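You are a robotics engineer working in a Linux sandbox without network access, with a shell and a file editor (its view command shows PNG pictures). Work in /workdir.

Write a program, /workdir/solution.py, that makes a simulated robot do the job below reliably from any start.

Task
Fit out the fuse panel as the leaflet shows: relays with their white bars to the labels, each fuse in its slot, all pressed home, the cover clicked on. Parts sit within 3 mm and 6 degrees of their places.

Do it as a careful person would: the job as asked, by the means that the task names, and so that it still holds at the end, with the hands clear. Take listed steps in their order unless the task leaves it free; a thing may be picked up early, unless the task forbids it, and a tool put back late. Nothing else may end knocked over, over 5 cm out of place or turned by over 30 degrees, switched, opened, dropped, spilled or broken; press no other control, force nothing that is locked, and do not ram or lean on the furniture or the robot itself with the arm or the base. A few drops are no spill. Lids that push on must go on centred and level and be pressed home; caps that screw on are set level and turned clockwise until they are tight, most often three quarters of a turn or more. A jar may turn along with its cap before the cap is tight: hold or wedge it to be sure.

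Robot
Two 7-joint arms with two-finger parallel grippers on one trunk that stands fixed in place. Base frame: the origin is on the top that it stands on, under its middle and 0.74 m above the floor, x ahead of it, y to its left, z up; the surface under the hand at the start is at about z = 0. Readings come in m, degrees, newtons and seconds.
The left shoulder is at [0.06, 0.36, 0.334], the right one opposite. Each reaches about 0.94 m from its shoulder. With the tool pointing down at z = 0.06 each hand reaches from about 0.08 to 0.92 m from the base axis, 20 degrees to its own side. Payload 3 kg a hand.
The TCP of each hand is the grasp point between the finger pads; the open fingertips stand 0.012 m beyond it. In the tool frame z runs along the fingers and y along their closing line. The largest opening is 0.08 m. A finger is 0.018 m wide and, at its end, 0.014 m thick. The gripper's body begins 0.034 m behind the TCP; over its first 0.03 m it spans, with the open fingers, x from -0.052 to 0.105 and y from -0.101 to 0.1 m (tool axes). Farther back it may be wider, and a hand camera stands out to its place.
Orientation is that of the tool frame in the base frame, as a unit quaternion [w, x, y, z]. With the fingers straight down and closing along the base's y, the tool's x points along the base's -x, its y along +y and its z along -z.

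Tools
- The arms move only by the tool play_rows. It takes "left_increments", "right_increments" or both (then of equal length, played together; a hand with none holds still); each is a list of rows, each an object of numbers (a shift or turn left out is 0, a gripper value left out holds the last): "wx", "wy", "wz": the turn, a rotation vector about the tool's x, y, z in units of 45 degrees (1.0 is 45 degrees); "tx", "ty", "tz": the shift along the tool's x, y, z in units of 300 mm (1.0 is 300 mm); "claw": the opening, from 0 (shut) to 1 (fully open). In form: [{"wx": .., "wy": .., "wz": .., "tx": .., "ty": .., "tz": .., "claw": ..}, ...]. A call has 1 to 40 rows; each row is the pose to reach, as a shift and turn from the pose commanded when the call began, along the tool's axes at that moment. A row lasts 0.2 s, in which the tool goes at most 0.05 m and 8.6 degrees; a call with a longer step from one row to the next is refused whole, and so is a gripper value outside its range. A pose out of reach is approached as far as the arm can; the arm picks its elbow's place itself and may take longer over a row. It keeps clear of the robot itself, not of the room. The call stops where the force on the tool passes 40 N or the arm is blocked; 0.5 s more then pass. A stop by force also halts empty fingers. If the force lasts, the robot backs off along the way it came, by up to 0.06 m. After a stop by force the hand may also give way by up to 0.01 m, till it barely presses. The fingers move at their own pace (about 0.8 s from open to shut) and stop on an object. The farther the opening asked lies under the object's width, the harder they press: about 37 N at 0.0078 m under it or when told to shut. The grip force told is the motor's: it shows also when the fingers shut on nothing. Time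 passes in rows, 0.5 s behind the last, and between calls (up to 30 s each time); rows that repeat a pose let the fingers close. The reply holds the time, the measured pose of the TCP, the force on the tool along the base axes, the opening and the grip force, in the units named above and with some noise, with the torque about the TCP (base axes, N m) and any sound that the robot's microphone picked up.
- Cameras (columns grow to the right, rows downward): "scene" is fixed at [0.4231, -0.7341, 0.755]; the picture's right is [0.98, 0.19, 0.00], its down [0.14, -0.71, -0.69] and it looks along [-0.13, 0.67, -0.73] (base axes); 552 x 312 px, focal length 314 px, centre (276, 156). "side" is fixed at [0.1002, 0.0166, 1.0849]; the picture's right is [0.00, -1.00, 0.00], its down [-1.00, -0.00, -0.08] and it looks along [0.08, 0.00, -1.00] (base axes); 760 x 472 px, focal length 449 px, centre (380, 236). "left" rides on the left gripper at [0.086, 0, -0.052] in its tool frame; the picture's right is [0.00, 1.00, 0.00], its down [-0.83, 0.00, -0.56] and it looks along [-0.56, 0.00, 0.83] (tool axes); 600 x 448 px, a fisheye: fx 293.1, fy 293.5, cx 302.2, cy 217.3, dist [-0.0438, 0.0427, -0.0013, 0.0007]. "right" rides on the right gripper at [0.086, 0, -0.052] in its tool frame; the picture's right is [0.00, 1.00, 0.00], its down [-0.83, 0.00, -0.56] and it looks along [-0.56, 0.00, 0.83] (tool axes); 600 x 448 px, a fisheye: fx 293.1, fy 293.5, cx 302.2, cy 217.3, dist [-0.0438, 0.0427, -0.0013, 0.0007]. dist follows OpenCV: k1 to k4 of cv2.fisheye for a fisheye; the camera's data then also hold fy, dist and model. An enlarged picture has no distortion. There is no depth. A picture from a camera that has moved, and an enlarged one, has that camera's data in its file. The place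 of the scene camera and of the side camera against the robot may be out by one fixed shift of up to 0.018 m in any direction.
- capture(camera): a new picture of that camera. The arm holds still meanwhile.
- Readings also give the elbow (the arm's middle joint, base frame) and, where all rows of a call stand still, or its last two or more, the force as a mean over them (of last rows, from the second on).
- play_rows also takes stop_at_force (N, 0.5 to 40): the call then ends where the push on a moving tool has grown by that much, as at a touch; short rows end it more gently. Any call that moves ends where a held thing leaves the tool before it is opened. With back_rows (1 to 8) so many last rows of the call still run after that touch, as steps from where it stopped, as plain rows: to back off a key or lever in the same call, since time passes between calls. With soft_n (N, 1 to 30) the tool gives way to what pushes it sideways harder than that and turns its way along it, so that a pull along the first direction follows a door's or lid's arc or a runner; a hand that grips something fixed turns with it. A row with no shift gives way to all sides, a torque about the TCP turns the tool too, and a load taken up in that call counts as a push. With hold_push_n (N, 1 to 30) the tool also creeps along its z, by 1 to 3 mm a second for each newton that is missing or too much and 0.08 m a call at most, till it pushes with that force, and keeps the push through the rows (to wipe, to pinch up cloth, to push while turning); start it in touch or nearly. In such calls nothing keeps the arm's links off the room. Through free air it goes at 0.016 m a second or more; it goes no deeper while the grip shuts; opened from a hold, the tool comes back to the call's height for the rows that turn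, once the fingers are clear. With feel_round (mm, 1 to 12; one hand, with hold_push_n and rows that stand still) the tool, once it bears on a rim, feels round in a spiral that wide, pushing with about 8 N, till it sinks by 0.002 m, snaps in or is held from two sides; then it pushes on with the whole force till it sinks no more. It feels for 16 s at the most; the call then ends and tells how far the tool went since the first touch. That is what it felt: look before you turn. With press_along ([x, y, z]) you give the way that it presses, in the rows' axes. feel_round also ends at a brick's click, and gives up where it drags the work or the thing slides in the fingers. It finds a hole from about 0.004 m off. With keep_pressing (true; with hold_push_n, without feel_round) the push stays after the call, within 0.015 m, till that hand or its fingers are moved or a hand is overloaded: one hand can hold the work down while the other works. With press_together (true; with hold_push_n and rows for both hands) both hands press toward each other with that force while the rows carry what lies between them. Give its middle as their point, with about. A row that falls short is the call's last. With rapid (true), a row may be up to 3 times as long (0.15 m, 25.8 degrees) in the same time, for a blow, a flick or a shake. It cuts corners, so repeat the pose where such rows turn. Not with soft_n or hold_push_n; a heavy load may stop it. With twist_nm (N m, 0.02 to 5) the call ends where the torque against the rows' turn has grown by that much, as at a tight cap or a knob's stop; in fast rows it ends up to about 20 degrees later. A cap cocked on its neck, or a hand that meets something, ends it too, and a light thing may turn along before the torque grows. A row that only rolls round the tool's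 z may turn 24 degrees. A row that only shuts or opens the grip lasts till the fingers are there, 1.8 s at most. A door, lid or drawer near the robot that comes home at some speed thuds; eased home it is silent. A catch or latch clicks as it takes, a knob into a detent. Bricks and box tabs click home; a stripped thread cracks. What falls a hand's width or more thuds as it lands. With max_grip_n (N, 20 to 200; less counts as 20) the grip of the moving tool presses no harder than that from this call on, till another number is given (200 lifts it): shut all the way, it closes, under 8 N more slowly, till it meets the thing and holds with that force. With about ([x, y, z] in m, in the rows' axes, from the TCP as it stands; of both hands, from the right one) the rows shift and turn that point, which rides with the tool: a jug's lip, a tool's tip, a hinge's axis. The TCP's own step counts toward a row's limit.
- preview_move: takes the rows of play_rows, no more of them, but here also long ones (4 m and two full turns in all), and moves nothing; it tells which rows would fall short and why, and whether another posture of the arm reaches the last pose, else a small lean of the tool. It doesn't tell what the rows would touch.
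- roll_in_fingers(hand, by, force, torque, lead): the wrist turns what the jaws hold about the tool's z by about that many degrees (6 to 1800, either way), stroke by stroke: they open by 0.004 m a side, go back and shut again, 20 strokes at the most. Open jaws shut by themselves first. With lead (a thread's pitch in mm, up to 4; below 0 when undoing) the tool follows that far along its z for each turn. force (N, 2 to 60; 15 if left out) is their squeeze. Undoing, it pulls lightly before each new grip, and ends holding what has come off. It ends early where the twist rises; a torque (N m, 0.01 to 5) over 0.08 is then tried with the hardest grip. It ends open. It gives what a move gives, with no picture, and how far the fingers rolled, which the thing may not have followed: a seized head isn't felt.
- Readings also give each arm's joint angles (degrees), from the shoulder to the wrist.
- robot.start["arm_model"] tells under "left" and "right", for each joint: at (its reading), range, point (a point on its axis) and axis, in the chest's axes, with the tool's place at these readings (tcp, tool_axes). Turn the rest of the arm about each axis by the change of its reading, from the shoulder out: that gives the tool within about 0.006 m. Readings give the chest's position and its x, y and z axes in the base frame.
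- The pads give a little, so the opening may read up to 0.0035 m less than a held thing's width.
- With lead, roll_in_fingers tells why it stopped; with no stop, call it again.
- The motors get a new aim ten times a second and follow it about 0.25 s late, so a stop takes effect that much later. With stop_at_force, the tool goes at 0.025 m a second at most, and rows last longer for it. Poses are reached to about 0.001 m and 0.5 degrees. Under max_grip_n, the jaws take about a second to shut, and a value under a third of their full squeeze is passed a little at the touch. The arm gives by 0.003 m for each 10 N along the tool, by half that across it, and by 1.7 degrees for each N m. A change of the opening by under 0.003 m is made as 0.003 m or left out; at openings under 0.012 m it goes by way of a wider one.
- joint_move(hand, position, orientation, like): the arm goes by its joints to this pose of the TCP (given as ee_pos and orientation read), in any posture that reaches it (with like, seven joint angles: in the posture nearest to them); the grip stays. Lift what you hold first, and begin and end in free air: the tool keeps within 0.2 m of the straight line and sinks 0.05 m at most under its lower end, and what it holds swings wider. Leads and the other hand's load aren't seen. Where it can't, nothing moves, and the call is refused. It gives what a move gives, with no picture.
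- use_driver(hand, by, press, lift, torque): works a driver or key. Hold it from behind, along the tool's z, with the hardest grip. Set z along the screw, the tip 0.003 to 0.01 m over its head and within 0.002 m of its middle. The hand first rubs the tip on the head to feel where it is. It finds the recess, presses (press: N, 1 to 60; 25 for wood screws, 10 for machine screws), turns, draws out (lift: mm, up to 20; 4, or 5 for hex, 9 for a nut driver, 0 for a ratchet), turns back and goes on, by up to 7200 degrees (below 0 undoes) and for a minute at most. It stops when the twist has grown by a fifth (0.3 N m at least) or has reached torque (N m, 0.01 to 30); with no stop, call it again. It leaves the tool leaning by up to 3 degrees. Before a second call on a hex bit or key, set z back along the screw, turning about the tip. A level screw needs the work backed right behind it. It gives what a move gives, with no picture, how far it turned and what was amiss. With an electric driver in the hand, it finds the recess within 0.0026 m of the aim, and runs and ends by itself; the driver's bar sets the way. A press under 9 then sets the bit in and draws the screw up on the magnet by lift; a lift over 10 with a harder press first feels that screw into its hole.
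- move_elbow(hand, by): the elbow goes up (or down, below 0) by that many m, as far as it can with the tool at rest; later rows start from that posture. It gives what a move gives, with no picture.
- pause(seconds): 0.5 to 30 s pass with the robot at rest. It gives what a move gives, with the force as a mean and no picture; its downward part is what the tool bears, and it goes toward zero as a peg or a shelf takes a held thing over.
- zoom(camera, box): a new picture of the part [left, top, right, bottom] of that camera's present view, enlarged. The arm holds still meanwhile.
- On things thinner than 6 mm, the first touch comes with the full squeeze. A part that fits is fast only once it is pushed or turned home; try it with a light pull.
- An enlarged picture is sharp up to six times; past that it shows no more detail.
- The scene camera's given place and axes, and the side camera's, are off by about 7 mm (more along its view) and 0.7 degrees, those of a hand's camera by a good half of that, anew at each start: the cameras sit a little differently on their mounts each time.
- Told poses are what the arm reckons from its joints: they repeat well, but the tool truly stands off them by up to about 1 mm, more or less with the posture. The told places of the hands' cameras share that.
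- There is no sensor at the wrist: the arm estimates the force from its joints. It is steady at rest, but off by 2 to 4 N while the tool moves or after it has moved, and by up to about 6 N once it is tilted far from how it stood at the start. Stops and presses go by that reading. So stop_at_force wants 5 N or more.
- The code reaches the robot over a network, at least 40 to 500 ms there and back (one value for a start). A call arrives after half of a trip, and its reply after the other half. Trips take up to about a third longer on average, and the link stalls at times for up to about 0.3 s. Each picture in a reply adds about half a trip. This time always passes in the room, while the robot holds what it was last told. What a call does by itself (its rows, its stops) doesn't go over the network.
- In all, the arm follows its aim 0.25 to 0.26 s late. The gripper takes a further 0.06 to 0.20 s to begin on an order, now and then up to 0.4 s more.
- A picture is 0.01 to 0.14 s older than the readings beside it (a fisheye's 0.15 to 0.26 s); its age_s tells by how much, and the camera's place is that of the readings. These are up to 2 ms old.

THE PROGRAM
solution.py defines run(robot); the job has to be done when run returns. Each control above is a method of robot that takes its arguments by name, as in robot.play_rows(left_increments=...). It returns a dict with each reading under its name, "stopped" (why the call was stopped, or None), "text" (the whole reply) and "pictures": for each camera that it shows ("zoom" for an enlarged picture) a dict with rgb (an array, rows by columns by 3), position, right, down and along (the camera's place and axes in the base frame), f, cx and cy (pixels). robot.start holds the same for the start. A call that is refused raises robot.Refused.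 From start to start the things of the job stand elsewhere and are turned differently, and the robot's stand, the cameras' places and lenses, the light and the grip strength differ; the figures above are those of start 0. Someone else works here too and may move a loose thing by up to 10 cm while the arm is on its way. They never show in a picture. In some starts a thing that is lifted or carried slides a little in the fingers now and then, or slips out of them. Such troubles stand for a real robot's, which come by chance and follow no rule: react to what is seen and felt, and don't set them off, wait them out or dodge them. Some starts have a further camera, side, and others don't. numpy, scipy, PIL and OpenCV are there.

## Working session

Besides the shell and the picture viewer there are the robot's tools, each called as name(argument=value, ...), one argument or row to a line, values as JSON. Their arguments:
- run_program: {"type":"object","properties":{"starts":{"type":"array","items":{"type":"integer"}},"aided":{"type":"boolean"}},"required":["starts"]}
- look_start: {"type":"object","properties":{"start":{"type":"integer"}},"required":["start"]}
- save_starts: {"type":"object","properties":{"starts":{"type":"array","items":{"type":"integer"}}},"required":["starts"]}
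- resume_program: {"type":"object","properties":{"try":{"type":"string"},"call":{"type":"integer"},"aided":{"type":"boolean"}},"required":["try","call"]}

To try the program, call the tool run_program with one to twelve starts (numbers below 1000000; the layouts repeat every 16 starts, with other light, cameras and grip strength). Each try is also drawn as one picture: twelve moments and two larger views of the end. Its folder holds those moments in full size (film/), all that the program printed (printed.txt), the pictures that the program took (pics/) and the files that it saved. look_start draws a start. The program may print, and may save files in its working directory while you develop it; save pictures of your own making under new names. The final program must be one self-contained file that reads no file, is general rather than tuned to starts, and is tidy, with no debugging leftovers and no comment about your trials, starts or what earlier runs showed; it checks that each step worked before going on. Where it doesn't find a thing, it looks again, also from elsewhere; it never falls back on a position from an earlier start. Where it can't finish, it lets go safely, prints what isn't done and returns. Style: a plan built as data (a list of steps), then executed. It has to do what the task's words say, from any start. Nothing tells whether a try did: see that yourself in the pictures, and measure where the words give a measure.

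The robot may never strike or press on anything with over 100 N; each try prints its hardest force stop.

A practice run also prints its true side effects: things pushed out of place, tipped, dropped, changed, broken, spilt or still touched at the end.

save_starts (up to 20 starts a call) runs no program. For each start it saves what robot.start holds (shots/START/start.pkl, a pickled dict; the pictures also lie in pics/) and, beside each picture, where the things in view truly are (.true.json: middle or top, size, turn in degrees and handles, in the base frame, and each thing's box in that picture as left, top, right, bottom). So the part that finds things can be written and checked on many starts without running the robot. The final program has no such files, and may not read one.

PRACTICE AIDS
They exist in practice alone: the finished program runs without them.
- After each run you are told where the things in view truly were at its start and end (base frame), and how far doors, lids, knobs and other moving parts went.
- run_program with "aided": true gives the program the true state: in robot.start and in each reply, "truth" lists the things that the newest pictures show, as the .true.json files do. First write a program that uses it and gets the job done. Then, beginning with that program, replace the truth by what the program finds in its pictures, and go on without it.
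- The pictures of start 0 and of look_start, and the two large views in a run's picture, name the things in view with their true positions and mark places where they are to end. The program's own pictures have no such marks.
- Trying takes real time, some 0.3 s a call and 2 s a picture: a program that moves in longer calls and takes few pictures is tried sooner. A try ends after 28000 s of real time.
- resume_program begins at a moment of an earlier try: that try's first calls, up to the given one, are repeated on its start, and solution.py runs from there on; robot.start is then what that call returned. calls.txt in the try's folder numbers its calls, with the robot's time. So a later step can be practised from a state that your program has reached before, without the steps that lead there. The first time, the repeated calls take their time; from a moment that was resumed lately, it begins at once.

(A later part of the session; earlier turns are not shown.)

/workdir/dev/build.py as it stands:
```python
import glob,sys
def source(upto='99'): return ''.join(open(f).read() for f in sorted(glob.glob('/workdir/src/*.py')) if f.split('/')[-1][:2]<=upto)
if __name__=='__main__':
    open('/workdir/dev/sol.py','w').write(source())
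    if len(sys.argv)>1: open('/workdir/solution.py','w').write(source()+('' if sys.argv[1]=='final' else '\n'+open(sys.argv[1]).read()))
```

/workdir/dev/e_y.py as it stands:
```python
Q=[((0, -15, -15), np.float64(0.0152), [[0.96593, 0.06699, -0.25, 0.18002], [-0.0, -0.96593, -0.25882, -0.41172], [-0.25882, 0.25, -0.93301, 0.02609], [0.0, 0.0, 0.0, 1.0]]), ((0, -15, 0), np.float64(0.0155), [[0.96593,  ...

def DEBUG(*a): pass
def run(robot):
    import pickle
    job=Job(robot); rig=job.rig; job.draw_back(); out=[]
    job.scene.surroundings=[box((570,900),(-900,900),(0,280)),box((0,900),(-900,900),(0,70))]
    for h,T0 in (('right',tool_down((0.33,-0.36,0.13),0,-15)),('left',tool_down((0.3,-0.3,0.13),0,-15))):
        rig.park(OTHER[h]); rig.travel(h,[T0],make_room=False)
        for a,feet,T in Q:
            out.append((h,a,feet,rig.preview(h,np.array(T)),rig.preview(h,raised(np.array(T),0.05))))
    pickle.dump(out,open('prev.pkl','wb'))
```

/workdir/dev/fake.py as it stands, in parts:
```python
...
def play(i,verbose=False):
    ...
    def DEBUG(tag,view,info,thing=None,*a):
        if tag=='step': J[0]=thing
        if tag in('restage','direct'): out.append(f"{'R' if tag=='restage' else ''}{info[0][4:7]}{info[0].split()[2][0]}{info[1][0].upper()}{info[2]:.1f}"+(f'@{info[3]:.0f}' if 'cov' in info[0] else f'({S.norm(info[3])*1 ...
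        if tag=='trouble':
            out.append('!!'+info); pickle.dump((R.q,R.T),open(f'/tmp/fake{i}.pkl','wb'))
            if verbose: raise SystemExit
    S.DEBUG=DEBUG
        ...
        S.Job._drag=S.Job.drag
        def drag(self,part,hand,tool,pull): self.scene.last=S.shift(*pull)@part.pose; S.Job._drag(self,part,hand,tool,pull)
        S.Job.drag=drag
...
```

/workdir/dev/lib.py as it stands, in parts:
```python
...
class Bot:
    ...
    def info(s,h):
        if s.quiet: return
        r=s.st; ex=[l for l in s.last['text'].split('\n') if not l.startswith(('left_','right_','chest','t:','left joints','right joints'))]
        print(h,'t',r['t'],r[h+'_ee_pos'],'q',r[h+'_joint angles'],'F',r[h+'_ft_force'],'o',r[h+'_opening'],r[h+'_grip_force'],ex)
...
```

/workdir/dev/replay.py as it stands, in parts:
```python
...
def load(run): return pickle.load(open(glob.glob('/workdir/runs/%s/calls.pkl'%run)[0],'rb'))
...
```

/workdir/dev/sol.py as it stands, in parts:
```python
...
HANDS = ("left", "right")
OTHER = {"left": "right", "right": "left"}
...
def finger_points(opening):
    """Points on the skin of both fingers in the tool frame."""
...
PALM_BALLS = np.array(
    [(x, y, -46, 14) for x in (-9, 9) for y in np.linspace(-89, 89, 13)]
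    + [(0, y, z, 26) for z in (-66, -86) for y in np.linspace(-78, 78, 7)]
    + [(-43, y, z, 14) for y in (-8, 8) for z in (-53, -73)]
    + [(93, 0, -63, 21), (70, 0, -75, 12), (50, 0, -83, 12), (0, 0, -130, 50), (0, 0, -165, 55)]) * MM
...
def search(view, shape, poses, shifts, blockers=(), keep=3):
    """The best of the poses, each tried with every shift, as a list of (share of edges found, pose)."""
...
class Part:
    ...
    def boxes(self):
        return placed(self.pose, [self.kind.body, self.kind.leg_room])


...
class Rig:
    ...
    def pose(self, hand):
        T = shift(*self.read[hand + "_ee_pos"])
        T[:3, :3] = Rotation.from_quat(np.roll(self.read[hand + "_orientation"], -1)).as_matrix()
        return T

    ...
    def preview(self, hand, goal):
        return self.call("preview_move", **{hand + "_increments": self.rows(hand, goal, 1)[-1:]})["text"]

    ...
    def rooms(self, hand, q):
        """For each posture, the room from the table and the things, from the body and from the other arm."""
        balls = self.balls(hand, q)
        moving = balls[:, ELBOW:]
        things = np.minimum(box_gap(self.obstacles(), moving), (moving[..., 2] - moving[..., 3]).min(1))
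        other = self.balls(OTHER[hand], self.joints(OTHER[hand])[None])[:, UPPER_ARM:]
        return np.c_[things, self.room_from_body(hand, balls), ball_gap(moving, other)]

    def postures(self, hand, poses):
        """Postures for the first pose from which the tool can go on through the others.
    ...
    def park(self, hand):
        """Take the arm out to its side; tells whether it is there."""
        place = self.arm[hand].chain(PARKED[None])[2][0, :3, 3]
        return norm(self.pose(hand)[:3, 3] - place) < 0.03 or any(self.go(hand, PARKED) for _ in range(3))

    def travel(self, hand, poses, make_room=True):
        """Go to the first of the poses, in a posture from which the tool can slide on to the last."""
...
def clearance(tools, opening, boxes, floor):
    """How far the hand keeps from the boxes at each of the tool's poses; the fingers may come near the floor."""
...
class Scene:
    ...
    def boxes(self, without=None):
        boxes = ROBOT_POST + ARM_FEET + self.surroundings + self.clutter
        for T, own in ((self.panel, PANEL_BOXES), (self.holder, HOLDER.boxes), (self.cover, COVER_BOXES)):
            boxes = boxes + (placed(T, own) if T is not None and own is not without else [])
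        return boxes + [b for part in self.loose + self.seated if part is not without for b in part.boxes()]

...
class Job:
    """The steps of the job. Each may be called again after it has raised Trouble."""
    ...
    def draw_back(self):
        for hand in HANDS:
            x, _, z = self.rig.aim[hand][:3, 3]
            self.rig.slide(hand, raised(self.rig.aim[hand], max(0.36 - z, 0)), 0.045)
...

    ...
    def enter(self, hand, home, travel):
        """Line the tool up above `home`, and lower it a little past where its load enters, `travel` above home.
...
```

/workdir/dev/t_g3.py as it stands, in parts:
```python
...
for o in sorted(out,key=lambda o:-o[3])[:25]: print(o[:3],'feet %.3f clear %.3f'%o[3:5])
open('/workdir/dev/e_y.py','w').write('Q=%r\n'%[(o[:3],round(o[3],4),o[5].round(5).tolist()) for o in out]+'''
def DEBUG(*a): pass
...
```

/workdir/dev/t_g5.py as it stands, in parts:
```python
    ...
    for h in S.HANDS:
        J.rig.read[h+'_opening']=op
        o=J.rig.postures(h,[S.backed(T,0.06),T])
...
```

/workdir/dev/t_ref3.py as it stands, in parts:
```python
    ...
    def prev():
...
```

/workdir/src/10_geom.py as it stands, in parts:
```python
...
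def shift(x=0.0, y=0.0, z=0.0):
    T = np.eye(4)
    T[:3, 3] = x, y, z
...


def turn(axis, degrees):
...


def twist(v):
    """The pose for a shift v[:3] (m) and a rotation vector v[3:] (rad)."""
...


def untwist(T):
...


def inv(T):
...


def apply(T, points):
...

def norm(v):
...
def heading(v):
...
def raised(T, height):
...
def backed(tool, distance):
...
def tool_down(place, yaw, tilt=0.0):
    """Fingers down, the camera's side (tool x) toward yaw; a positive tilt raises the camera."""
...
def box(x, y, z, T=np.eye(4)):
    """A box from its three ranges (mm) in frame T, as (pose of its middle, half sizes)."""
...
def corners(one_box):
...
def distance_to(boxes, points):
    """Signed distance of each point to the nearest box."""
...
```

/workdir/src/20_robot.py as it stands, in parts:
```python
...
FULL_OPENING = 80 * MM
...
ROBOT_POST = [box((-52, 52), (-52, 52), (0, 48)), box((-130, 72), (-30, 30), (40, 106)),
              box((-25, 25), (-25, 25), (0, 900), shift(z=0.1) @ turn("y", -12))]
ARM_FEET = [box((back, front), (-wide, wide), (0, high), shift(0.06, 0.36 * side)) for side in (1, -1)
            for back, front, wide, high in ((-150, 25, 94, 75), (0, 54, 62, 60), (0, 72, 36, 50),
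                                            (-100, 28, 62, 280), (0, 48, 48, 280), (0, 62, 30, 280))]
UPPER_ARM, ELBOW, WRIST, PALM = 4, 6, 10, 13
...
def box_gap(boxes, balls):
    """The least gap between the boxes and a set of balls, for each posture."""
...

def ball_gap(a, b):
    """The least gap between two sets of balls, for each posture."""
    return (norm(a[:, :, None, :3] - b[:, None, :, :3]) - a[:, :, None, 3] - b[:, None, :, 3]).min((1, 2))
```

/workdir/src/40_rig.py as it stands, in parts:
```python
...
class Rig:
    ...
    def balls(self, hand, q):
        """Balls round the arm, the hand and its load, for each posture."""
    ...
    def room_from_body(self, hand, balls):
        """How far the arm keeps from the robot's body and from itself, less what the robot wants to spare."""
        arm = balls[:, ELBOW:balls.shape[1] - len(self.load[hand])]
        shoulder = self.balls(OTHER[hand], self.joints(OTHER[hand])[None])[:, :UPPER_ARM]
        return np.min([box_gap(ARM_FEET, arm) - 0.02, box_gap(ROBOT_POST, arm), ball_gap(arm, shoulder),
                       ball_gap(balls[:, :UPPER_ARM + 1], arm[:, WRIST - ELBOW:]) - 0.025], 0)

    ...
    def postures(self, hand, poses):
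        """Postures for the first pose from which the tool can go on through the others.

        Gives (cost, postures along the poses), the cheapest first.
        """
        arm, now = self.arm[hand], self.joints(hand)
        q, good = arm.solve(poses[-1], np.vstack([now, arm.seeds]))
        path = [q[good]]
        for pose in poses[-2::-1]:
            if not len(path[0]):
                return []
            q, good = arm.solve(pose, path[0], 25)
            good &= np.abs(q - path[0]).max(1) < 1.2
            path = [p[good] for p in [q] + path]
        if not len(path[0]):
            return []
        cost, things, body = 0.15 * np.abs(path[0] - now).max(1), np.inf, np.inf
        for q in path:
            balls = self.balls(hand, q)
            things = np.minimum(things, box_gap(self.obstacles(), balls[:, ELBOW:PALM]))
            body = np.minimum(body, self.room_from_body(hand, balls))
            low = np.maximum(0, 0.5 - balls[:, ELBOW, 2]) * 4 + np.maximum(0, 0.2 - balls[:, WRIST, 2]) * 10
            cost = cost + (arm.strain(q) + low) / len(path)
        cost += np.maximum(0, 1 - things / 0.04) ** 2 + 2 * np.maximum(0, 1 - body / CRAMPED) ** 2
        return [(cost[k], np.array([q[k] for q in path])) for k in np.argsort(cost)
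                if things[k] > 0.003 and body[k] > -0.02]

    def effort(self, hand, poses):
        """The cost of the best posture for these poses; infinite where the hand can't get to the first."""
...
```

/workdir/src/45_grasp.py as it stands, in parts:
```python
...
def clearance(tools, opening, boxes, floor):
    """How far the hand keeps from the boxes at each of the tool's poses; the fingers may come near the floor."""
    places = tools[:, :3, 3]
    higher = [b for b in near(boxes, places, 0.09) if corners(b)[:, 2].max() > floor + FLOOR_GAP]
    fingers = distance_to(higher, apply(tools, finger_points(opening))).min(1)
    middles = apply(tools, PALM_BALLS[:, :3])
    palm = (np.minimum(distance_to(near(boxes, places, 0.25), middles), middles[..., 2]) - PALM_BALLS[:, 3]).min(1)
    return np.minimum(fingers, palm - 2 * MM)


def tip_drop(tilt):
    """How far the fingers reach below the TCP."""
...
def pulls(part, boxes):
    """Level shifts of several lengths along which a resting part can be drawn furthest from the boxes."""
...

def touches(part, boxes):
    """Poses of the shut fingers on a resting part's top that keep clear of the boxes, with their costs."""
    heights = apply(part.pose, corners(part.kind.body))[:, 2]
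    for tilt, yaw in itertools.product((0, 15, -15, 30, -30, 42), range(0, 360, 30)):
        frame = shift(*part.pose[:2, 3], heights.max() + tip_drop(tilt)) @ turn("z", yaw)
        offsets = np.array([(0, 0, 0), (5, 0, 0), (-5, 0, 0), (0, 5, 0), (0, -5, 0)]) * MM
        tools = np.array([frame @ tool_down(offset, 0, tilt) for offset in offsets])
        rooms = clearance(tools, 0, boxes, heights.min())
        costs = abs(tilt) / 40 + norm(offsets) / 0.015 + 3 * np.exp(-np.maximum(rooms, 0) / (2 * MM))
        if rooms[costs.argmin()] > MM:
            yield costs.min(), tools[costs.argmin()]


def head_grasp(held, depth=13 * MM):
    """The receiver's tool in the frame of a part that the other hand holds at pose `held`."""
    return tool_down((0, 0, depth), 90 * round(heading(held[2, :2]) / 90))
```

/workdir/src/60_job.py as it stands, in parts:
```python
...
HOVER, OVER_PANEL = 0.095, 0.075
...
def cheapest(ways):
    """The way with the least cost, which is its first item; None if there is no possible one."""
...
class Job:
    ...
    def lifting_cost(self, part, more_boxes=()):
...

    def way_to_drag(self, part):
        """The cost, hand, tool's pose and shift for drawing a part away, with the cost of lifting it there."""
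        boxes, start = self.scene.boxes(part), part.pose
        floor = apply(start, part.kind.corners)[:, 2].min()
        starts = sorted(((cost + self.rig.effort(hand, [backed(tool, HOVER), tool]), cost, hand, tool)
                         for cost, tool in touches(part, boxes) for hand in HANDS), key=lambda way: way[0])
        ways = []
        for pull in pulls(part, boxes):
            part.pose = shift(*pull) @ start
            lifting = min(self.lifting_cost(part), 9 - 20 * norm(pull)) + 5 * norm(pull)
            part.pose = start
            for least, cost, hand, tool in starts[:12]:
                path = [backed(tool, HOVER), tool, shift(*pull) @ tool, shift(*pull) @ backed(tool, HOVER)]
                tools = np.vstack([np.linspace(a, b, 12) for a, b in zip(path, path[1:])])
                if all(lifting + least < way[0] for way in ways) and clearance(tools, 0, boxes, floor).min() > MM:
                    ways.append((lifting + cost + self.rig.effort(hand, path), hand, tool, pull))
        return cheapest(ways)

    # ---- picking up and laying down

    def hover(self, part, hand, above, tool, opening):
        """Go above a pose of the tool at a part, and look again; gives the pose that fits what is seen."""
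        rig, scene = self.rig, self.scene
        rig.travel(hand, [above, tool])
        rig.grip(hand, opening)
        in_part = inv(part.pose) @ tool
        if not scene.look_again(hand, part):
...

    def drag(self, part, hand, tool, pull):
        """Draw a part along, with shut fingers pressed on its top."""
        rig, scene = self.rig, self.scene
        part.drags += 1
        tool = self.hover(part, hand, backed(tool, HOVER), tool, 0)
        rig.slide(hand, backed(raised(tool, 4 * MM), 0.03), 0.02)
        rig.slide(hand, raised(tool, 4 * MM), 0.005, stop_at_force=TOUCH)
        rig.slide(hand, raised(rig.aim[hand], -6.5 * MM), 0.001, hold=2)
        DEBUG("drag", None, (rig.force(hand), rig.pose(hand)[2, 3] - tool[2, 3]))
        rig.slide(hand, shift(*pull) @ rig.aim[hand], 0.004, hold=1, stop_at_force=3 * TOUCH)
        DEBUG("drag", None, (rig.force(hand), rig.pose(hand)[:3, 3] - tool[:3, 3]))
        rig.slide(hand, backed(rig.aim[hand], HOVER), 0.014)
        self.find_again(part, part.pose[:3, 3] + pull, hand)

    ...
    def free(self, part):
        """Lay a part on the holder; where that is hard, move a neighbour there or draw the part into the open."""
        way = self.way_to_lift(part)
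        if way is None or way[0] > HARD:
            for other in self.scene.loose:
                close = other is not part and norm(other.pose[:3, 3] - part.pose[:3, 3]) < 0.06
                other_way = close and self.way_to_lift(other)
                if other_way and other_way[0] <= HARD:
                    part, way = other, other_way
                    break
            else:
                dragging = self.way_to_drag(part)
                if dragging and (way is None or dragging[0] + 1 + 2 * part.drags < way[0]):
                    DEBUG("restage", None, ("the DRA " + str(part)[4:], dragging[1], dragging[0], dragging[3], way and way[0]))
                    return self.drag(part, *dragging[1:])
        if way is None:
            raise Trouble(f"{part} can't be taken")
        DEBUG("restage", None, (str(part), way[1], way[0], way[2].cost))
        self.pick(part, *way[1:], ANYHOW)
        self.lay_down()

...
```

```bash
cd /workdir && cat > dev/t_g6.py <<'E'
from t_g import *
import itertools
MM=0.001
J=job(12); Q=[]
for col in ('yellow','green'):
  p=[p for p in J.scene.loose if p.colour==col and p.pose[0,3]<0.25][0]; boxes=J.scene.boxes(p); top=0.009
  for op,side in ((0,0),(0.08,1),(0.08,-1)):
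    if col=='green' and op: continue
    pts=S.finger_points(op)
    for yaw,tilt in itertools.product(range(0,360,15),(0,15,-15,30,-30,42)):
      R=S.tool_down((0,0,0),yaw,tilt); P=S.apply(R,pts); own=P if side==0 else P[pts[:,1]*side>0]
      low=own[own[:,2]<own[:,2].min()+0.3*MM].mean(0)
      T=S.shift(*(np.r_[p.pose[:2,3],top]-low))@R
      c=S.clearance(T[None],op,boxes,0)[0]
      if c<1*MM: continue
      for h in S.HANDS:
        J.rig.read[h+'_opening']=op
        o=J.rig.postures(h,[T])
        if o: Q.append((h,op,(col,side,yaw,tilt,round(c*1000),round(o[0][0],1),round(J.rig.rooms(h,o[0][1])[0,1],3)),T.round(5).tolist()))
for cost,grip in S.HANDLE_GRIPS:
    T=J.scene.cover@grip
    for h in S.HANDS:
        for z in (0,0.095):
            o=J.rig.postures(h,[S.raised(T,z)])
            if o or h=='right': Q.append((h,0.08,('cover',z,round(S.heading(T[:3,0])),round(np.degrees(np.arcsin(T[2,0]))),round(S.clearance(T[None],0.04,J.scene.boxes(S.COVER_BOXES),0)[0]*1000),o and round(o[0][0],1),o and round(J.rig.rooms(h,o[0][1])[0,1],3)),S.raised(T,z).round(5).tolist()))
print(len(Q))
open('/workdir/dev/e_y.py','w').write('Q='+repr(Q)+'''

def DEBUG(*a): pass
def run(robot):
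    import pickle
    job=Job(robot); rig=job.rig; job.draw_back(); out=[]
    job.scene.surroundings=[box((570,900),(-900,900),(0,280)),box((0,900),(-900,900),(0,70))]
    for h,T0 in (('right',tool_down((0.36,-0.45,0.15),0,-15)),('left',tool_down((0.3,-0.3,0.13),0,-15))):
        rig.park(OTHER[h]); rig.travel(h,[T0],make_room=False)
        for op in (0.08,0):
            rig.grip(h,op)
            for hh,o,a,T in Q:
                if hh==h and o==op: out.append((h,o,a,rig.preview(h,np.array(T))))
    pickle.dump(out,open('prev.pkl','wb'))
''')
E
cd dev && OMP_NUM_THREADS=1 python3 t_g6.py && cd .. && python3 dev/build.py dev/e_y.py
```

```text
85
```

run_program(
  starts=[12],
  aided=true,
)

```text
start 12: the program ran to its end; ended at 54 s after 100 calls; force stops 0; side effects: none; picture: runs/023_start12/film.png
truly, at the start (base frame, m): blue fuse middle [0.284, 0.042, 0.004], turned -5.0 degrees; green fuse middle [0.181, -0.311, 0.004], turned -119.0 degrees; yellow fuse middle [0.45, 0.018, 0.004], turned 138.0 degrees; red fuse middle [0.349, 0.053, 0.004], turned -85.0 degrees; orange fuse middle [0.203, -0.025, 0.004], turned 164.0 degrees; yellow fuse middle [0.183, -0.404, 0.004], turned -30.0 degrees; blue fuse middle [0.195, -0.222, 0.004], turned 12.0 degrees; green fuse middle [0.373, -0.548, 0.004], turned -23.0 degrees; grey relay middle [0.472, -0.264, 0.014], turned -121.0 degrees; grey relay middle [0.482, -0.122, 0.014], turned 168.0 degrees; brown relay middle [0.471, -0.348, 0.014], turned -114.0 degrees; clear fuse panel cover middle [0.142, -0.559, 0.03], turned 151.0 degrees; fuse panel leaflet middle [0.649, -0.295, 0.133], turned -85.0 degrees; green scrap tray middle [0.32, 0.175, 0.018], turned -90.0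 degrees; dirty paper filter middle [0.415, 0.31, 0.028], turned -90.0 degrees; wooden fuse holder middle [0.335, -0.12, 0.009], turned -90.0 degrees
truly, at the end (base frame, m): blue fuse middle [0.284, 0.042, 0.004], turned -5.0 degrees; green fuse middle [0.181, -0.311, 0.004], turned -119.0 degrees; yellow fuse middle [0.45, 0.018, 0.004], turned 138.0 degrees; red fuse middle [0.349, 0.053, 0.004], turned -85.0 degrees; orange fuse middle [0.203, -0.025, 0.004], turned 164.0 degrees; yellow fuse middle [0.183, -0.404, 0.004], turned -30.0 degrees; blue fuse middle [0.195, -0.222, 0.004], turned 12.0 degrees; green fuse middle [0.373, -0.548, 0.004], turned -23.0 degrees; grey relay middle [0.472, -0.264, 0.014], turned -121.0 degrees; grey relay middle [0.482, -0.122, 0.014], turned 168.0 degrees; brown relay middle [0.471, -0.348, 0.014], turned -114.0 degrees; clear fuse panel cover middle [0.142, -0.559, 0.03], turned 151.0 degrees; wooden fuse holder middle [0.335, -0.12, 0.009], turned -90.0 degrees; fuse panel leaflet middle [0.649, -0.295, 0.133], turned -85.0 degrees
```

```bash
cd /workdir && python3 -c "
import pickle,re
L=pickle.load(open('runs/023_start12/prev.pkl','rb'))
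for h,o,a,t in L:
    r='OK' if 'every row' in t else 'ALT' if 'another posture' in t else 'no'
    m=re.search(r'row 1: (.*?); short by ([0-9.]+)',t); lean=re.search(r'turned by (\[.*?\])',t)
    if a[0]=='cover' and r=='no' and not a[5]: continue
    print(h[0],o,*[x if isinstance(x,str) else float(x or 0) for x in a],r,(m.group(1)[-9:],m.group(2)) if m and r=='no' and h=='left' else '',lean.group(1) if lean else '')
" | sed 's/\.0 / /g'
```

```text
r 0.08 yellow 1 195 0 1 5.4 -0.017 no  [-8.0, 29.0, 0.0]
r 0.08 yellow 1 195 15 7 2.3 0.002 no  [-4.0, 14.0, 0.0]
r 0.08 yellow 1 210 0 8 4 -0.01 no  [8.0, 29.0, 0.0]
r 0.08 yellow 1 210 15 14 2.9 -0.004 no  [-15.0, 26.0, 0.0]
r 0.08 yellow 1 330 0 14 4 0.002 no  [-26.0, 15.0, 0.0]
r 0.08 yellow 1 330 -15 4 2.2 0.002 no  [-13.0, 7.0, 4.0]
r 0.08 yellow 1 345 -15 1 2.4 0 no  [-14.0, 26.0, 5.0]
r 0.08 yellow -1 15 0 8 3.2 -0.003 no  [29.0, 8.0, 0.0]
r 0.08 yellow -1 15 15 3 7.8 -0.015 no  [-8.0, 29.0, 0.0]
r 0.08 yellow -1 15 -15 4 2.2 0.002 no  [14.0, 4.0, -4.0]
r 0.08 yellow -1 30 0 8 3.9 -0.01 no  [26.0, 15.0, 0.0]
r 0.08 yellow -1 30 -15 4 2.8 -0.004 no  [25.0, 14.0, -8.0]
r 0.08 cover 0 151 15 72 1.4 0.057 ALT  
r 0.08 cover 0.095 151 15 72 0 0 ALT  
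r 0.08 cover 0 151 0 52 0.4 0.034 ALT  
r 0.08 cover 0.095 151 0 52 4 0.013 ALT  
r 0.08 cover 0 151 30 64 0.3 0.032 ALT  
r 0.08 cover 0.095 151 30 64 0.6 0.027 ALT  
r 0.08 cover 0 151 -15 34 3.2 0.016 ALT  
r 0.08 cover 0.095 151 -15 34 1.2 0.036 ALT  
r 0.08 cover 0 151 45 51 0.2 0.073 ALT  
r 0.08 cover 0.095 151 45 51 0.1 0.045 ALT  
r 0.08 cover 0.095 151 -25 28 0 0 ALT  
r 0.08 cover 0 -29 15 60 3.1 0.017 ALT  
r 0.08 cover 0.095 -29 15 60 1.2 0.036 ALT  
r 0.08 cover 0 -29 0 72 0.3 0.054 ALT  
r 0.08 cover 0.095 -29 0 72 3.9 0.011 ALT  
r 0.08 cover 0 -29 -15 72 1.3 0.069 ALT  
r 0.08 cover 0.095 -29 -15 72 0 0 ALT  
r 0.08 cover 0 -29 -25 54 1.1 0.017 OK  
r 0.08 cover 0.095 -29 -25 54 1.6 0.016 OK  
r 0 yellow 0 0 -15 4 4 -0.011 no  [20.0, 21.0, -5.0]
r 0 yellow 0 15 -15 4 3.7 -0.01 no  [-8.0, 29.0, 0.0]
r 0 yellow 0 210 30 7 5.1 -0.011 no  [5.0, 28.0, -11.0]
r 0 yellow 0 315 -15 4 3.7 -0.008 no  [1.0, 29.0, 5.0]
r 0 yellow 0 330 -15 4 3.9 -0.011 no  [-7.0, 29.0, 5.0]
r 0 yellow 0 345 -15 4 3.8 -0.01 no  [-14.0, 26.0, 5.0]
r 0 green 0 0 0 9 5.7 -0.009 no  [-21.0, 21.0, 0.0]
r 0 green 0 0 -15 4 2.7 -0.001 no  [-20.0, 21.0, 5.0]
r 0 green 0 15 0 7 6 -0.011 no  [-26.0, 15.0, 0.0]
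r 0 green 0 15 -15 4 2.5 -0.001 no  [-4.0, 14.0, 0.0]
r 0 green 0 30 0 7 6 -0.011 no  [-15.0, 26.0, 0.0]
r 0 green 0 30 -15 9 2.8 -0.001 no  [-8.0, 13.0, 0.0]
r 0 green 0 45 0 10 5.6 -0.008 no  [-21.0, 21.0, 0.0]
r 0 green 0 45 -15 16 2.6 0 no  [-11.0, 11.0, 0.0]
r 0 green 0 60 0 2 7 -0.016 no  [-26.0, 15.0, 0.0]
r 0 green 0 60 -15 5 4.1 -0.013 no  [-13.0, 7.0, 0.0]
r 0 green 0 150 30 3 4.4 -0.007 no  [-3.0, 14.0, 5.0]
r 0 green 0 165 30 1 4.6 -0.007 no  [-6.0, 13.0, 5.0]
r 0 green 0 225 30 3 6.7 -0.015 no  [-21.0, 21.0, 0.0]
r 0 green 0 240 30 10 4.9 -0.004 no  [-5.0, 13.0, -5.0]
r 0 green 0 240 42 3 1.7 0.009 no  [-13.0, -2.0, 7.0]
r 0 green 0 255 42 3 4.6 -0.013 no  [-14.0, 4.0, 0.0]
r 0 green 0 345 0 10 5.6 -0.008 no  [-15.0, 26.0, 0.0]
r 0 green 0 345 -15 4 2.5 -0.001 no  [-7.0, 13.0, 3.0]
l 0.08 yellow 1 330 0 14 2.6 0.003 no ('other arm', '0.03') [-26.0, 15.0, 0.0]
l 0.08 yellow 1 330 -15 4 2.7 0.002 no ('other arm', '0.03') [-13.0, 7.0, 4.0]
l 0.08 yellow 1 345 -15 1 2.8 0 no ('other arm', '0.03') [-14.0, 26.0, 5.0]
l 0 yellow 0 0 -15 4 4.9 -0.011 no ("ot's body", '0.049') 
l 0 yellow 0 15 -15 4 4.5 -0.01 no ("ot's body", '0.044') 
l 0 yellow 0 210 30 7 4.3 -0.011 no ("ot's body", '0.105') 
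l 0 yellow 0 345 -15 4 5.2 -0.01 no ("ot's body", '0.049') 
l 0 green 0 0 0 9 4 -0.009 no ("ot's body", '0.03') [-21.0, 21.0, 0.0]
l 0 green 0 0 -15 4 2.5 -0.001 no ("ot's body", '0.022') [0.0, 15.0, 0.0]
l 0 green 0 15 0 7 4.2 -0.011 no ("ot's body", '0.029') [-26.0, 15.0, 0.0]
l 0 green 0 15 -15 4 2.5 -0.001 no ("ot's body", '0.019') [-4.0, 14.0, 0.0]
l 0 green 0 30 0 7 4.3 -0.011 no ("ot's body", '0.027') [-15.0, 26.0, 0.0]
l 0 green 0 30 -15 9 2.5 -0.001 no ("ot's body", '0.019') [-8.0, 13.0, 0.0]
l 0 green 0 45 0 10 3.9 -0.008 no ("ot's body", '0.03') [-21.0, 21.0, 0.0]
l 0 green 0 45 -15 16 2.4 0 no ("ot's body", '0.021') [-11.0, 11.0, 0.0]
l 0 green 0 60 0 2 5.2 -0.016 no ("ot's body", '0.027') [-26.0, 15.0, 0.0]
l 0 green 0 60 -15 5 4 -0.013 no ("ot's body", '0.018') [-13.0, 7.0, 0.0]
l 0 green 0 150 30 3 3.6 -0.007 no ("ot's body", '0.073') [-23.0, 13.0, 15.0]
l 0 green 0 165 30 1 3.5 -0.007 no ("ot's body", '0.074') [-6.0, 13.0, 5.0]
l 0 green 0 225 30 3 4.4 -0.015 no ("ot's body", '0.079') [-21.0, 21.0, 0.0]
l 0 green 0 240 30 10 2.8 -0.004 no ("ot's body", '0.082') [-5.0, 13.0, -5.0]
l 0 green 0 240 42 3 1.5 0.009 no ("ot's body", '0.078') [-13.0, -2.0, 7.0]
l 0 green 0 255 42 3 4.2 -0.013 no ("ot's body", '0.08') [-14.0, 4.0, 0.0]
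l 0 green 0 345 0 10 3.9 -0.008 no ("ot's body", '0.026') [-15.0, 26.0, 0.0]
l 0 green 0 345 -15 4 2.5 -0.001 no ("ot's body", '0.019') [-7.0, 13.0, 3.0]
```

```bash
cd /workdir && cat > dev/t_g7.py <<'E'
from t_g import *
import re
ns={}; exec(open('e_y.py').read().split('\n')[0],ns); Q=ns['Q']
L=pickle.load(open('/workdir/runs/023_start12/prev.pkl','rb'))
T0=S.tool_down((0.3,-0.3,0.13),0,-15)
print(S.PALM_BALLS.shape)
for h,o,a,t in L:
    m=re.search(r'row 1: (.*?); short by ([0-9.]+) m and ([0-9.]+)',t)
    if h!='left' or not m: continue
    T=np.array([q[3] for q in Q if q[0]==h and q[1]==o and q[2]==a][0]); w=S.untwist(S.inv(T0)@T); f=1-float(m.group(2))/S.norm(w[:3])
    P=T0@S.twist(w*f); B=S.apply(P,S.PALM_BALLS[:,:3]); g=S.distance_to(S.ARM_FEET,B)-S.PALM_BALLS[:,3]; r=S.norm(B[:,:2]-[0.06,-0.36])-S.PALM_BALLS[:,3]
    print(a[2:4],m.group(1)[-5:],P[:3,3].round(3),'yaw %.0f'%S.heading(P[:3,0]),'gap %.3f'%g.min(),g.argmin(),'rad %.3f'%r.min(),r.argmin(),B[r.argmin()].round(3))
E
cd dev && OMP_NUM_THREADS=1 python3 t_g7.py | cut -c1-200
```

```text
Traceback (most recent call last):
  File "/workdir/dev/t_g7.py", line 3, in <module>
    ns={}; exec(open('e_y.py').read().split('\n')[0],ns); Q=ns['Q']
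           ~~~~^^^^^^^^^^^^^^^^^^^^^^^^^^^^^^^^^^^^^^^^^
  File "<string>", line 1, in <module>
NameError: name 'np' is not defined
```

```bash
cd /workdir/dev && sed -i 's/ns={};/ns={"np":np};/' t_g7.py && OMP_NUM_THREADS=1 python3 t_g7.py | cut -c1-200
```

```text
(49, 4)
(330, 0) r arm [ 0.22  -0.349  0.042] yaw -24 gap 0.044 42 rad 0.108 42 [ 0.18  -0.339  0.097]
(330, -15) r arm [ 0.216 -0.346  0.043] yaw -24 gap 0.051 42 rad 0.115 42 [ 0.187 -0.342  0.105]
(345, -15) r arm [ 0.205 -0.344  0.042] yaw -12 gap 0.040 42 rad 0.103 42 [ 0.176 -0.346  0.104]
(0, -15)  body [ 0.204 -0.375  0.05 ] yaw -0 gap 0.040 40 rad 0.103 40 [ 0.176 -0.367  0.112]
(15, -15)  body [ 0.201 -0.379  0.047] yaw 12 gap 0.036 40 rad 0.099 40 [ 0.172 -0.377  0.109]
(210, 30)  body [ 0.244 -0.346  0.082] yaw -66 gap 0.037 12 rad 0.099 12 [ 0.173 -0.362  0.151]
(345, -15)  body [ 0.205 -0.374  0.05 ] yaw -11 gap 0.040 42 rad 0.103 42 [ 0.176 -0.377  0.112]
(0, 0)  body [ 0.206 -0.304  0.042] yaw -0 gap 0.033 42 rad 0.102 42 [ 0.166 -0.312  0.097]
(0, -15)  body [ 0.195 -0.305  0.037] yaw -0 gap 0.035 42 rad 0.103 42 [ 0.167 -0.313  0.1  ]
(15, 0)  body [ 0.205 -0.304  0.041] yaw 12 gap 0.032 42 rad 0.100 42 [ 0.168 -0.321  0.096]
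(15, -15)  body [ 0.193 -0.306  0.035] yaw 13 gap 0.033 42 rad 0.101 42 [ 0.168 -0.32   0.098]
(30, 0)  body [ 0.204 -0.305  0.039] yaw 25 gap 0.030 40 rad 0.099 40 [ 0.164 -0.315  0.094]
(30, -15)  body [ 0.194 -0.307  0.035] yaw 26 gap 0.033 40 rad 0.102 40 [ 0.165 -0.312  0.098]
(45, 0)  body [ 0.206 -0.304  0.042] yaw 37 gap 0.034 40 rad 0.101 40 [ 0.169 -0.323  0.097]
(45, -15)  body [ 0.196 -0.308  0.037] yaw 39 gap 0.035 40 rad 0.103 40 [ 0.169 -0.319  0.099]
(60, 0)  body [ 0.204 -0.305  0.039] yaw 50 gap 0.036 0 rad 0.102 40 [ 0.172 -0.331  0.094]
(60, -15)  body [ 0.195 -0.309  0.035] yaw 53 gap 0.029 0 rad 0.103 40 [ 0.172 -0.326  0.097]
(150, 30)  body [ 0.237 -0.303  0.073] yaw 78 gap 0.033 0 rad 0.101 0 [ 0.163 -0.308  0.141]
(165, 30)  body [ 0.237 -0.303  0.073] yaw 85 gap 0.034 0 rad 0.102 0 [ 0.168 -0.317  0.145]
(225, 30)  body [ 0.241 -0.303  0.077] yaw -66 gap 0.033 12 rad 0.101 12 [ 0.167 -0.318  0.143]
(240, 30)  body [ 0.244 -0.303  0.079] yaw -56 gap 0.036 12 rad 0.101 12 [ 0.172 -0.332  0.143]
(240, 42)  body [ 0.242 -0.302  0.077] yaw -56 gap 0.034 12 rad 0.102 12 [ 0.169 -0.321  0.143]
(255, 42)  body [ 0.243 -0.302  0.078] yaw -48 gap 0.036 12 rad 0.101 12 [ 0.172 -0.334  0.141]
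(345, 0)  body [ 0.203 -0.305  0.039] yaw -13 gap 0.034 42 rad 0.102 42 [ 0.162 -0.303  0.094]
(345, -15)  body [ 0.193 -0.304  0.035] yaw -13 gap 0.035 42 rad 0.104 42 [ 0.164 -0.305  0.098]
```

```bash
cd /workdir && python3 - <<'E'
def sub(f,a,b,n=1):
    s=open(f).read(); assert s.count(a)>=1,(f,a); open(f,'w').write(s.replace(a,b) if n==0 else s.replace(a,b,n))
f='src/20_robot.py'
sub(f,'''ARM_FEET = [box((back, front), (-wide, wide), (0, high), shift(0.06, 0.36 * side)) for side in (1, -1)
''','''FOOT_PLACES = np.array([(0.06, 0.36), (0.06, -0.36)])
ARM_FEET = [box((back, front), (-wide, wide), (0, high), shift(*place)) for place in FOOT_PLACES
''')
sub(f,'''def ball_gap(a, b):''','''def foot_gap(balls):
    """How far a hand's balls keep outside the ring round either arm's foot that the robot won't let them enter."""
    gaps = norm(balls[..., None, :2] - FOOT_PLACES).min(-1) - balls[..., 3] - 0.102
    return (gaps + np.maximum(balls[..., 2] - 0.2, 0)).min(1)


def ball_gap(a, b):''')
f='src/40_rig.py'
sub(f,'''        return np.min([box_gap(ARM_FEET, arm) - 0.02, box_gap(ROBOT_POST, arm), ball_gap(arm, shoulder),
''','''        return np.min([box_gap(ARM_FEET + ROBOT_POST, arm), ball_gap(arm, shoulder), foot_gap(arm[:, PALM - ELBOW:]),
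''')
sub(f,'body[k] > -0.02]','body[k] > -0.002]')
E
python3 dev/build.py && cat > dev/t_g5.py <<'E'
from t_g import *
import itertools
MM=0.001
J=job(12); col=sys.argv[1]
p=[p for p in J.scene.loose if p.colour==col and p.pose[0,3]<0.25][0]
J.scene.loose=[p]
if len(sys.argv)>2: J.scene.cover=None
boxes=J.scene.boxes(p); top=0.009
C=[]
for op,side in ((0,0),(0.08,1),(0.08,-1)):
  pts=S.finger_points(op)
  for yaw,tilt,roll in itertools.product(range(0,360,5),range(-45,50,5),(0,-12,12)):
    R=S.tool_down((0,0,0),yaw,tilt)@S.turn('x',roll); P=S.apply(R,pts); own=P if side==0 else P[pts[:,1]*side>0]
    low=own[own[:,2]<own[:,2].min()+0.3*MM].mean(0)
    if P[:,2].min()<low[2]-5*MM: continue
    T=S.shift(*(np.r_[p.pose[:2,3]+[0.004,0],top]-low))@R
    feet=S.foot_gap(np.c_[S.apply(T,S.PALM_BALLS[:,:3]),S.PALM_BALLS[:,3]][None])[0]
    if feet<-0.001: continue
    c=S.clearance(T[None],op,boxes,0)[0]
    if c>1*MM: C.append((op,side,yaw,tilt,roll,c,feet,T))
print(len(C))
out=[]
for op,side,yaw,tilt,roll,c,feet,T in C:
    for h in S.HANDS:
        J.rig.read[h+'_opening']=op
        o=J.rig.postures(h,[S.backed(T,0.06),T])
        if o: out.append((o[0][0],h,op,side,yaw,tilt,roll,round(c*1000),round(feet*1000),J.rig.rooms(h,o[0][1])[:,1].round(3).tolist(),np.degrees(o[0][1][-1]).round().astype(int).tolist()))
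out.sort(key=lambda o:o[0])
for op in (0,0.08):
  for h in S.HANDS:
    for flat in (1,0):
      for o in [o for o in out if o[2]==op and o[1]==h and (o[6]==0)==flat][:3]: print('%.1f'%o[0],*o[1:])
E
cd dev; export OMP_NUM_THREADS=1; (python3 t_g5.py yellow; python3 t_g5.py yellow nocover) > /tmp/a.txt & python3 t_g5.py green > /tmp/b.txt; wait; cat /tmp/a.txt /tmp/b.txt | cut -c1-200
```

```text
8
2.7 left 0.08 1 325 -15 0 4 1 [0.014, 0.001] [60, 70, 29, 57, -19, 69, -132]
2.7 left 0.08 1 195 30 12 6 2 [0.009, 0.002] [65, 74, 21, 52, 14, 46, 78]
3.0 left 0.08 -1 5 -20 -12 4 2 [0.018, 0.002] [61, 81, 39, 45, -20, 52, -95]
2.7 right 0.08 1 325 -15 0 4 1 [0.014, 0.001] [-5, 24, -21, 164, -128, -14, -43]
2.7 right 0.08 -1 5 -15 0 2 0 [0.015, -0.0] [5, 27, -41, 161, -141, -12, -78]
3.0 right 0.08 1 325 -20 12 4 5 [0.016, 0.005] [-39, 26, 2, 160, -143, -17, -37]
3.0 right 0.08 -1 5 -20 -12 4 2 [0.018, 0.002] [35, 34, -51, 159, -150, -15, -52]
3.5 right 0.08 1 330 -20 12 4 1 [0.014, 0.001] [-36, 27, 2, 159, -146, -18, -36]
17
2.7 left 0.08 1 325 -15 0 4 1 [0.014, 0.001] [60, 70, 29, 57, -19, 69, -132]
2.7 left 0.08 1 195 30 12 6 2 [0.009, 0.002] [65, 74, 21, 52, 14, 46, 78]
3.0 left 0.08 -1 5 -20 -12 4 2 [0.018, 0.002] [61, 81, 39, 45, -20, 52, -95]
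3.0 left 0.08 -1 0 -20 -12 4 6 [0.016, 0.005] [63, 82, 36, 40, -16, 57, -102]
2.4 right 0.08 -1 0 -15 0 4 3 [0.015, 0.002] [4, 27, -42, 162, -137, -13, -80]
2.7 right 0.08 1 325 -15 0 4 1 [0.014, 0.001] [-5, 24, -21, 164, -128, -14, -43]
2.7 right 0.08 -1 5 -15 0 4 0 [0.015, -0.0] [5, 27, -41, 161, -141, -12, -78]
2.8 right 0.08 -1 0 -20 -12 4 6 [0.017, 0.005] [33, 35, -52, 160, -146, -17, -54]
2.9 right 0.08 -1 325 -35 -12 5 7 [0.012, 0.002] [43, -61, -111, 170, -79, 86, -125]
2.9 right 0.08 -1 0 -15 -12 13 0 [0.006, 0.0] [13, 23, -6, 167, 131, -10, 55]
132
1.3 left 0 0 35 -30 0 4 10 [0.039, 0.01] [73, 47, 4, 98, 50, 34, -112]
1.4 left 0 0 40 -30 0 7 9 [0.038, 0.009] [73, 47, 4, 99, 53, 31, -110]
2.0 left 0 0 55 -25 0 2 3 [0.024, 0.003] [76, 46, 3, 102, 49, 21, -91]
1.3 left 0 0 35 -30 -12 6 10 [0.038, 0.01] [64, 48, 16, 102, 52, 15, -117]
1.4 left 0 0 40 -30 -12 6 9 [0.036, 0.009] [62, 48, 20, 104, 50, 10, -112]
1.9 left 0 0 30 -25 -12 1 3 [0.028, 0.003] [74, 47, 6, 101, 51, 20, -117]
2.2 right 0 0 245 45 12 9 2 [0.027, 0.002] [-43, 51, 65, 165, -77, 86, 37]
2.2 right 0 0 240 45 12 9 1 [0.029, 0.001] [-45, 51, 65, 165, -75, 86, 39]
2.3 right 0 0 235 45 12 7 1 [0.031, 0.001] [-47, 51, 64, 164, -74, 85, 40]
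0.8 left 0.08 1 15 -30 0 4 23 [0.047, 0.017] [72, 44, 2, 103, 44, 43, -127]
0.8 left 0.08 1 10 -30 0 4 26 [0.046, 0.017] [72, 45, 2, 101, 41, 46, -129]
0.8 left 0.08 1 15 -25 0 10 16 [0.039, 0.016] [72, 43, 4, 104, 38, 39, -121]
0.7 left 0.08 1 20 -35 12 2 28 [0.053, 0.019] [68, 47, 4, 96, 38, 58, -119]
0.7 left 0.08 1 15 -35 12 2 31 [0.051, 0.019] [68, 48, 4, 93, 35, 61, -121]
0.8 left 0.08 1 25 -30 12 4 18 [0.045, 0.018] [70, 45, 4, 99, 37, 52, -113]
1.0 right 0.08 -1 195 45 0 4 13 [0.052, 0.013] [86, 23, -44, 164, 41, 53, -18]
1.4 right 0.08 -1 200 45 0 5 9 [0.049, 0.009] [87, 23, -43, 165, 39, 52, -19]
1.5 right 0.08 -1 190 40 0 2 9 [0.034, 0.009] [117, -47, -120, 166, -56, 56, 53]
0.9 right 0.08 -1 195 45 -12 1 15 [0.05, 0.015] [90, 27, -53, 164, 52, 62, -30]
1.1 right 0.08 -1 200 45 -12 4 12 [0.049, 0.012] [89, 25, -51, 164, 48, 59, -29]
1.4 right 0.08 -1 205 45 -12 2 8 [0.047, 0.008] [88, 23, -48, 164, 45, 57, -29]
```

```bash
cd /workdir && python3 - <<'E'
def sub(f,a,b,n=1):
    s=open(f).read(); assert s.count(a)>=1,(f,a); open(f,'w').write(s.replace(a,b) if n==0 else s.replace(a,b,n))
f='src/45_grasp.py'
sub(f,'''    return np.minimum(fingers, palm - 2 * MM)
''','''    return np.min([fingers, palm - 2 * MM, foot_gap(middles, PALM_BALLS[:, 3])], 0)
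''')
s=open(f).read(); a=s.index('def touches'); b=s.index('def head_grasp')
s=s[:a]+'''def touches(part, boxes):
    """Ways to press on a resting part's top from all sides, clear of the boxes, as (cost, tool, opening).

    The fingers are shut; where that leaves the hand no room, one finger of the open hand reaches in.
    """
    heights = apply(part.pose, corners(part.kind.body))[:, 2]
    offsets = np.array([(0, 0, 0), (6, 0, 0), (-6, 0, 0), (0, 6, 0), (0, -6, 0)]) * MM
    for tilt, yaw in itertools.product(range(-30, 46, 15), range(0, 360, 30)):
        for opening, reaches in ((0, [0]), (FULL_OPENING, [-47 * MM, 47 * MM])):
            ways = list(itertools.product((tilt, tilt - 5, tilt + 5), range(yaw - 10, yaw + 16, 5), reaches))
            tools = np.array([tool_down((*part.pose[:2, 3], heights.max() + tip_drop(a)), b, a) @ shift(y=reach)
                              for a, b, reach in ways])
            tools = np.vstack([shift(*offset) @ tools for offset in offsets])
            rooms = clearance(tools, opening, boxes, heights.min())
            costs = (np.abs(tools[:, 2, 0]) * 1.5 + np.repeat(norm(offsets), len(ways)) / 0.015 + (opening > 0)
                     + 3 * np.exp(-np.maximum(rooms, 0) / (2 * MM)))
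            if rooms[costs.argmin()] > MM:
                yield costs.min(), tools[costs.argmin()], opening
                break


'''+s[b:]
open(f,'w').write(s)
f='src/20_robot.py'
sub(f,'''def foot_gap(balls):
    """How far a hand's balls keep outside the ring round either arm's foot that the robot won't let them enter."""
    gaps = norm(balls[..., None, :2] - FOOT_PLACES).min(-1) - balls[..., 3] - 0.102
    return (gaps + np.maximum(balls[..., 2] - 0.2, 0)).min(1)
''','''def foot_gap(middles, radii):
    """How far a hand's balls keep outside the ring round either arm's foot that the robot won't let them enter."""
    gaps = norm(middles[..., None, :2] - FOOT_PLACES).min(-1) - radii - 0.102
    return (gaps + np.maximum(middles[..., 2] - 0.2, 0)).min(1)
''')
f='src/40_rig.py'
sub(f,'''        return np.min([box_gap(ARM_FEET + ROBOT_POST, arm), ball_gap(arm, shoulder), foot_gap(arm[:, PALM - ELBOW:]),
''','''        palm = balls[:, PALM:PALM + len(PALM_BALLS)]
        return np.min([box_gap(ARM_FEET + ROBOT_POST, arm), ball_gap(arm, shoulder),
                       foot_gap(palm[..., :3], palm[..., 3]),
''')
f='src/60_job.py'
s=open(f).read(); a=s.index('    def way_to_drag'); b=s.index('    # ---- picking up and laying down')
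s=s[:a]+'''    def way_to_drag(self, part):
        """The cost, hand, tool's pose, opening and shift for drawing a part away, with that of lifting it there."""
        boxes, start = self.scene.boxes(part), part.pose
        floor = apply(start, part.kind.corners)[:, 2].min()
        starts = [(cost + self.rig.effort(hand, [backed(tool, HOVER), tool]), cost, hand, tool, opening)
                  for cost, tool, opening in touches(part, boxes) for hand in HANDS]
        ways = []
        for pull in pulls(part, boxes):
            part.pose = shift(*pull) @ start
            lifting = min(self.lifting_cost(part), 9 - 20 * norm(pull)) + 5 * norm(pull)
            part.pose = start
            for least, cost, hand, tool, opening in sorted(starts, key=lambda way: way[0])[:16]:
                path = [backed(tool, HOVER), tool, shift(*pull) @ tool, shift(*pull) @ backed(tool, HOVER)]
                tools = np.vstack([np.linspace(a, b, 12) for a, b in zip(path, path[1:])])
                if all(lifting + least < way[0] for way in ways) and clearance(tools, opening, boxes, floor).min() > MM:
                    ways.append((lifting + cost + self.rig.effort(hand, path), hand, tool, opening, pull))
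        return cheapest(ways)

'''+s[b:]
open(f,'w').write(s)
sub(f,'''    def drag(self, part, hand, tool, pull):
        """Draw a part along, with shut fingers pressed on its top."""''','''    def drag(self, part, hand, tool, opening, pull):
        """Draw a part along, with the fingertips pressed on its top."""''')
sub(f,'backed(tool, HOVER), tool, 0)','backed(tool, HOVER), tool, opening)')
sub(f,'dragging[0], dragging[3], way and way[0]))','dragging[0], dragging[4], way and way[0], dragging[3]))')
sub('dev/fake.py','def drag(self,part,hand,tool,pull): self.scene.last=S.shift(*pull)@part.pose; S.Job._drag(self,part,hand,tool,pull)','def drag(self,part,hand,tool,op,pull): self.scene.last=S.shift(*pull)@part.pose; S.Job._drag(self,part,hand,tool,op,pull)')
sub('dev/fake.py',"vs{info[4] or 99:.1f})'","vs{info[4] or 99:.1f}{\"o\" if info[5] else \"\"})'")
sub('dev/fake.py',"if verbose: raise SystemExit","if verbose or sum(o.startswith('!!') for o in out)>4: raise SystemExit")
E
python3 dev/build.py; cd dev; export OMP_NUM_THREADS=1; timeout 560 python3 fake.py "[12,1,3]" > /tmp/a.txt 2>&1 & timeout 560 python3 fake.py "[10,11,0]" > /tmp/b.txt 2>&1; wait; cat /tmp/a.txt /tmp/b.txt | cut -c1-700
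```

```text
12 RDRAgL3.9(14cm,vs5.0o) !!clear the panel's edge: the yellow fuse can't be taken !!clear the panel's edge: the yellow fuse can't be taken !!clear the panel's edge: the yellow fuse can't be taken !!clear the panel's edge: the yellow fuse can't be taken !!clear the panel's edge: the yellow fuse can't be taken | calls 17 jm 6 short 0 181s
1 RblufL2.3 RDRAgL0.5(2cm,vs99.0) RbrorR2.3 brorR0.5 grerR0.3 grerR0.3 grefR0.6 blufR0.3 RyelfL3.0 yelfR0.7 RDRAoR1.8(14cm,vs7.0) orafR0.3 redfL0.8 RyelfL0.4 yelfR0.7 grefL0.6 blufL0.4 coveR4.5@45 | calls 428 jm 135 short 0 114s
3 brorR0.7 grerR0.3 grerR0.6 grefR0.8 blufR0.9 yelfR0.3 orafR0.3 redfR0.3 yelfR0.3 RgrefL0.2 grefR0.7 blufR1.0 coveR0.7@30 | calls 404 jm 150 short 0 33s
10 RbrorL1.4 brorR1.0 grerR0.4 RblufL0.2 RDRAgL3.5(5cm,vs6.1) RgrerL1.4 grerR0.8 RgrefL0.2 RgrefR0.2 RgrefR0.1 RgrefR0.1 RgrefR0.1 !!fit the green fuse: no green fuse lies so that it can be passed on RgrefR0.1 RgrefR0.1 RgrefR0.1 RgrefR0.1 RgrefR0.1 !!fit the green fuse: no green fuse lies so that it can be passed on RgrefR0.1 RgrefR0.1 RgrefR0.1 RgrefR0.1 RgrefR0.1 !!fit the green fuse: no green fuse lies so that it can be passed on RgrefR0.1 RgrefR0.1 RgrefR0.1 RgrefR0.1 RgrefR0.1 !!fit the green fuse: no green fuse lies so that it can be passed on RgrefR0.1 RgrefR0.1 RgrefR0.1 RgrefR0.1 RgrefR0.1 !!fit the green fuse: no green fuse lies so that it can be passed on | calls 442 jm 116 short
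11 RblufL4.2 brorR0.9 grerR0.4 grerR0.5 grefR0.9 blufR0.6 yelfR0.3 orafR0.3 redfR0.8 yelfR0.3 RgrefL1.2 grefR0.7 RblufL1.8 blufR0.5 coveR0.7@30 | calls 439 jm 165 short 0 59s
0 brorR0.7 grerL0.7 grerR1.1 grefR0.5 blufR0.4 yelfR0.4 orafR0.3 RredfR0.6 redfR0.6 RyelfL0.5 yelfR0.6 grefR0.7 blufL1.1 coveL0.8@0 | calls 391 jm 129 short 0 40s
```

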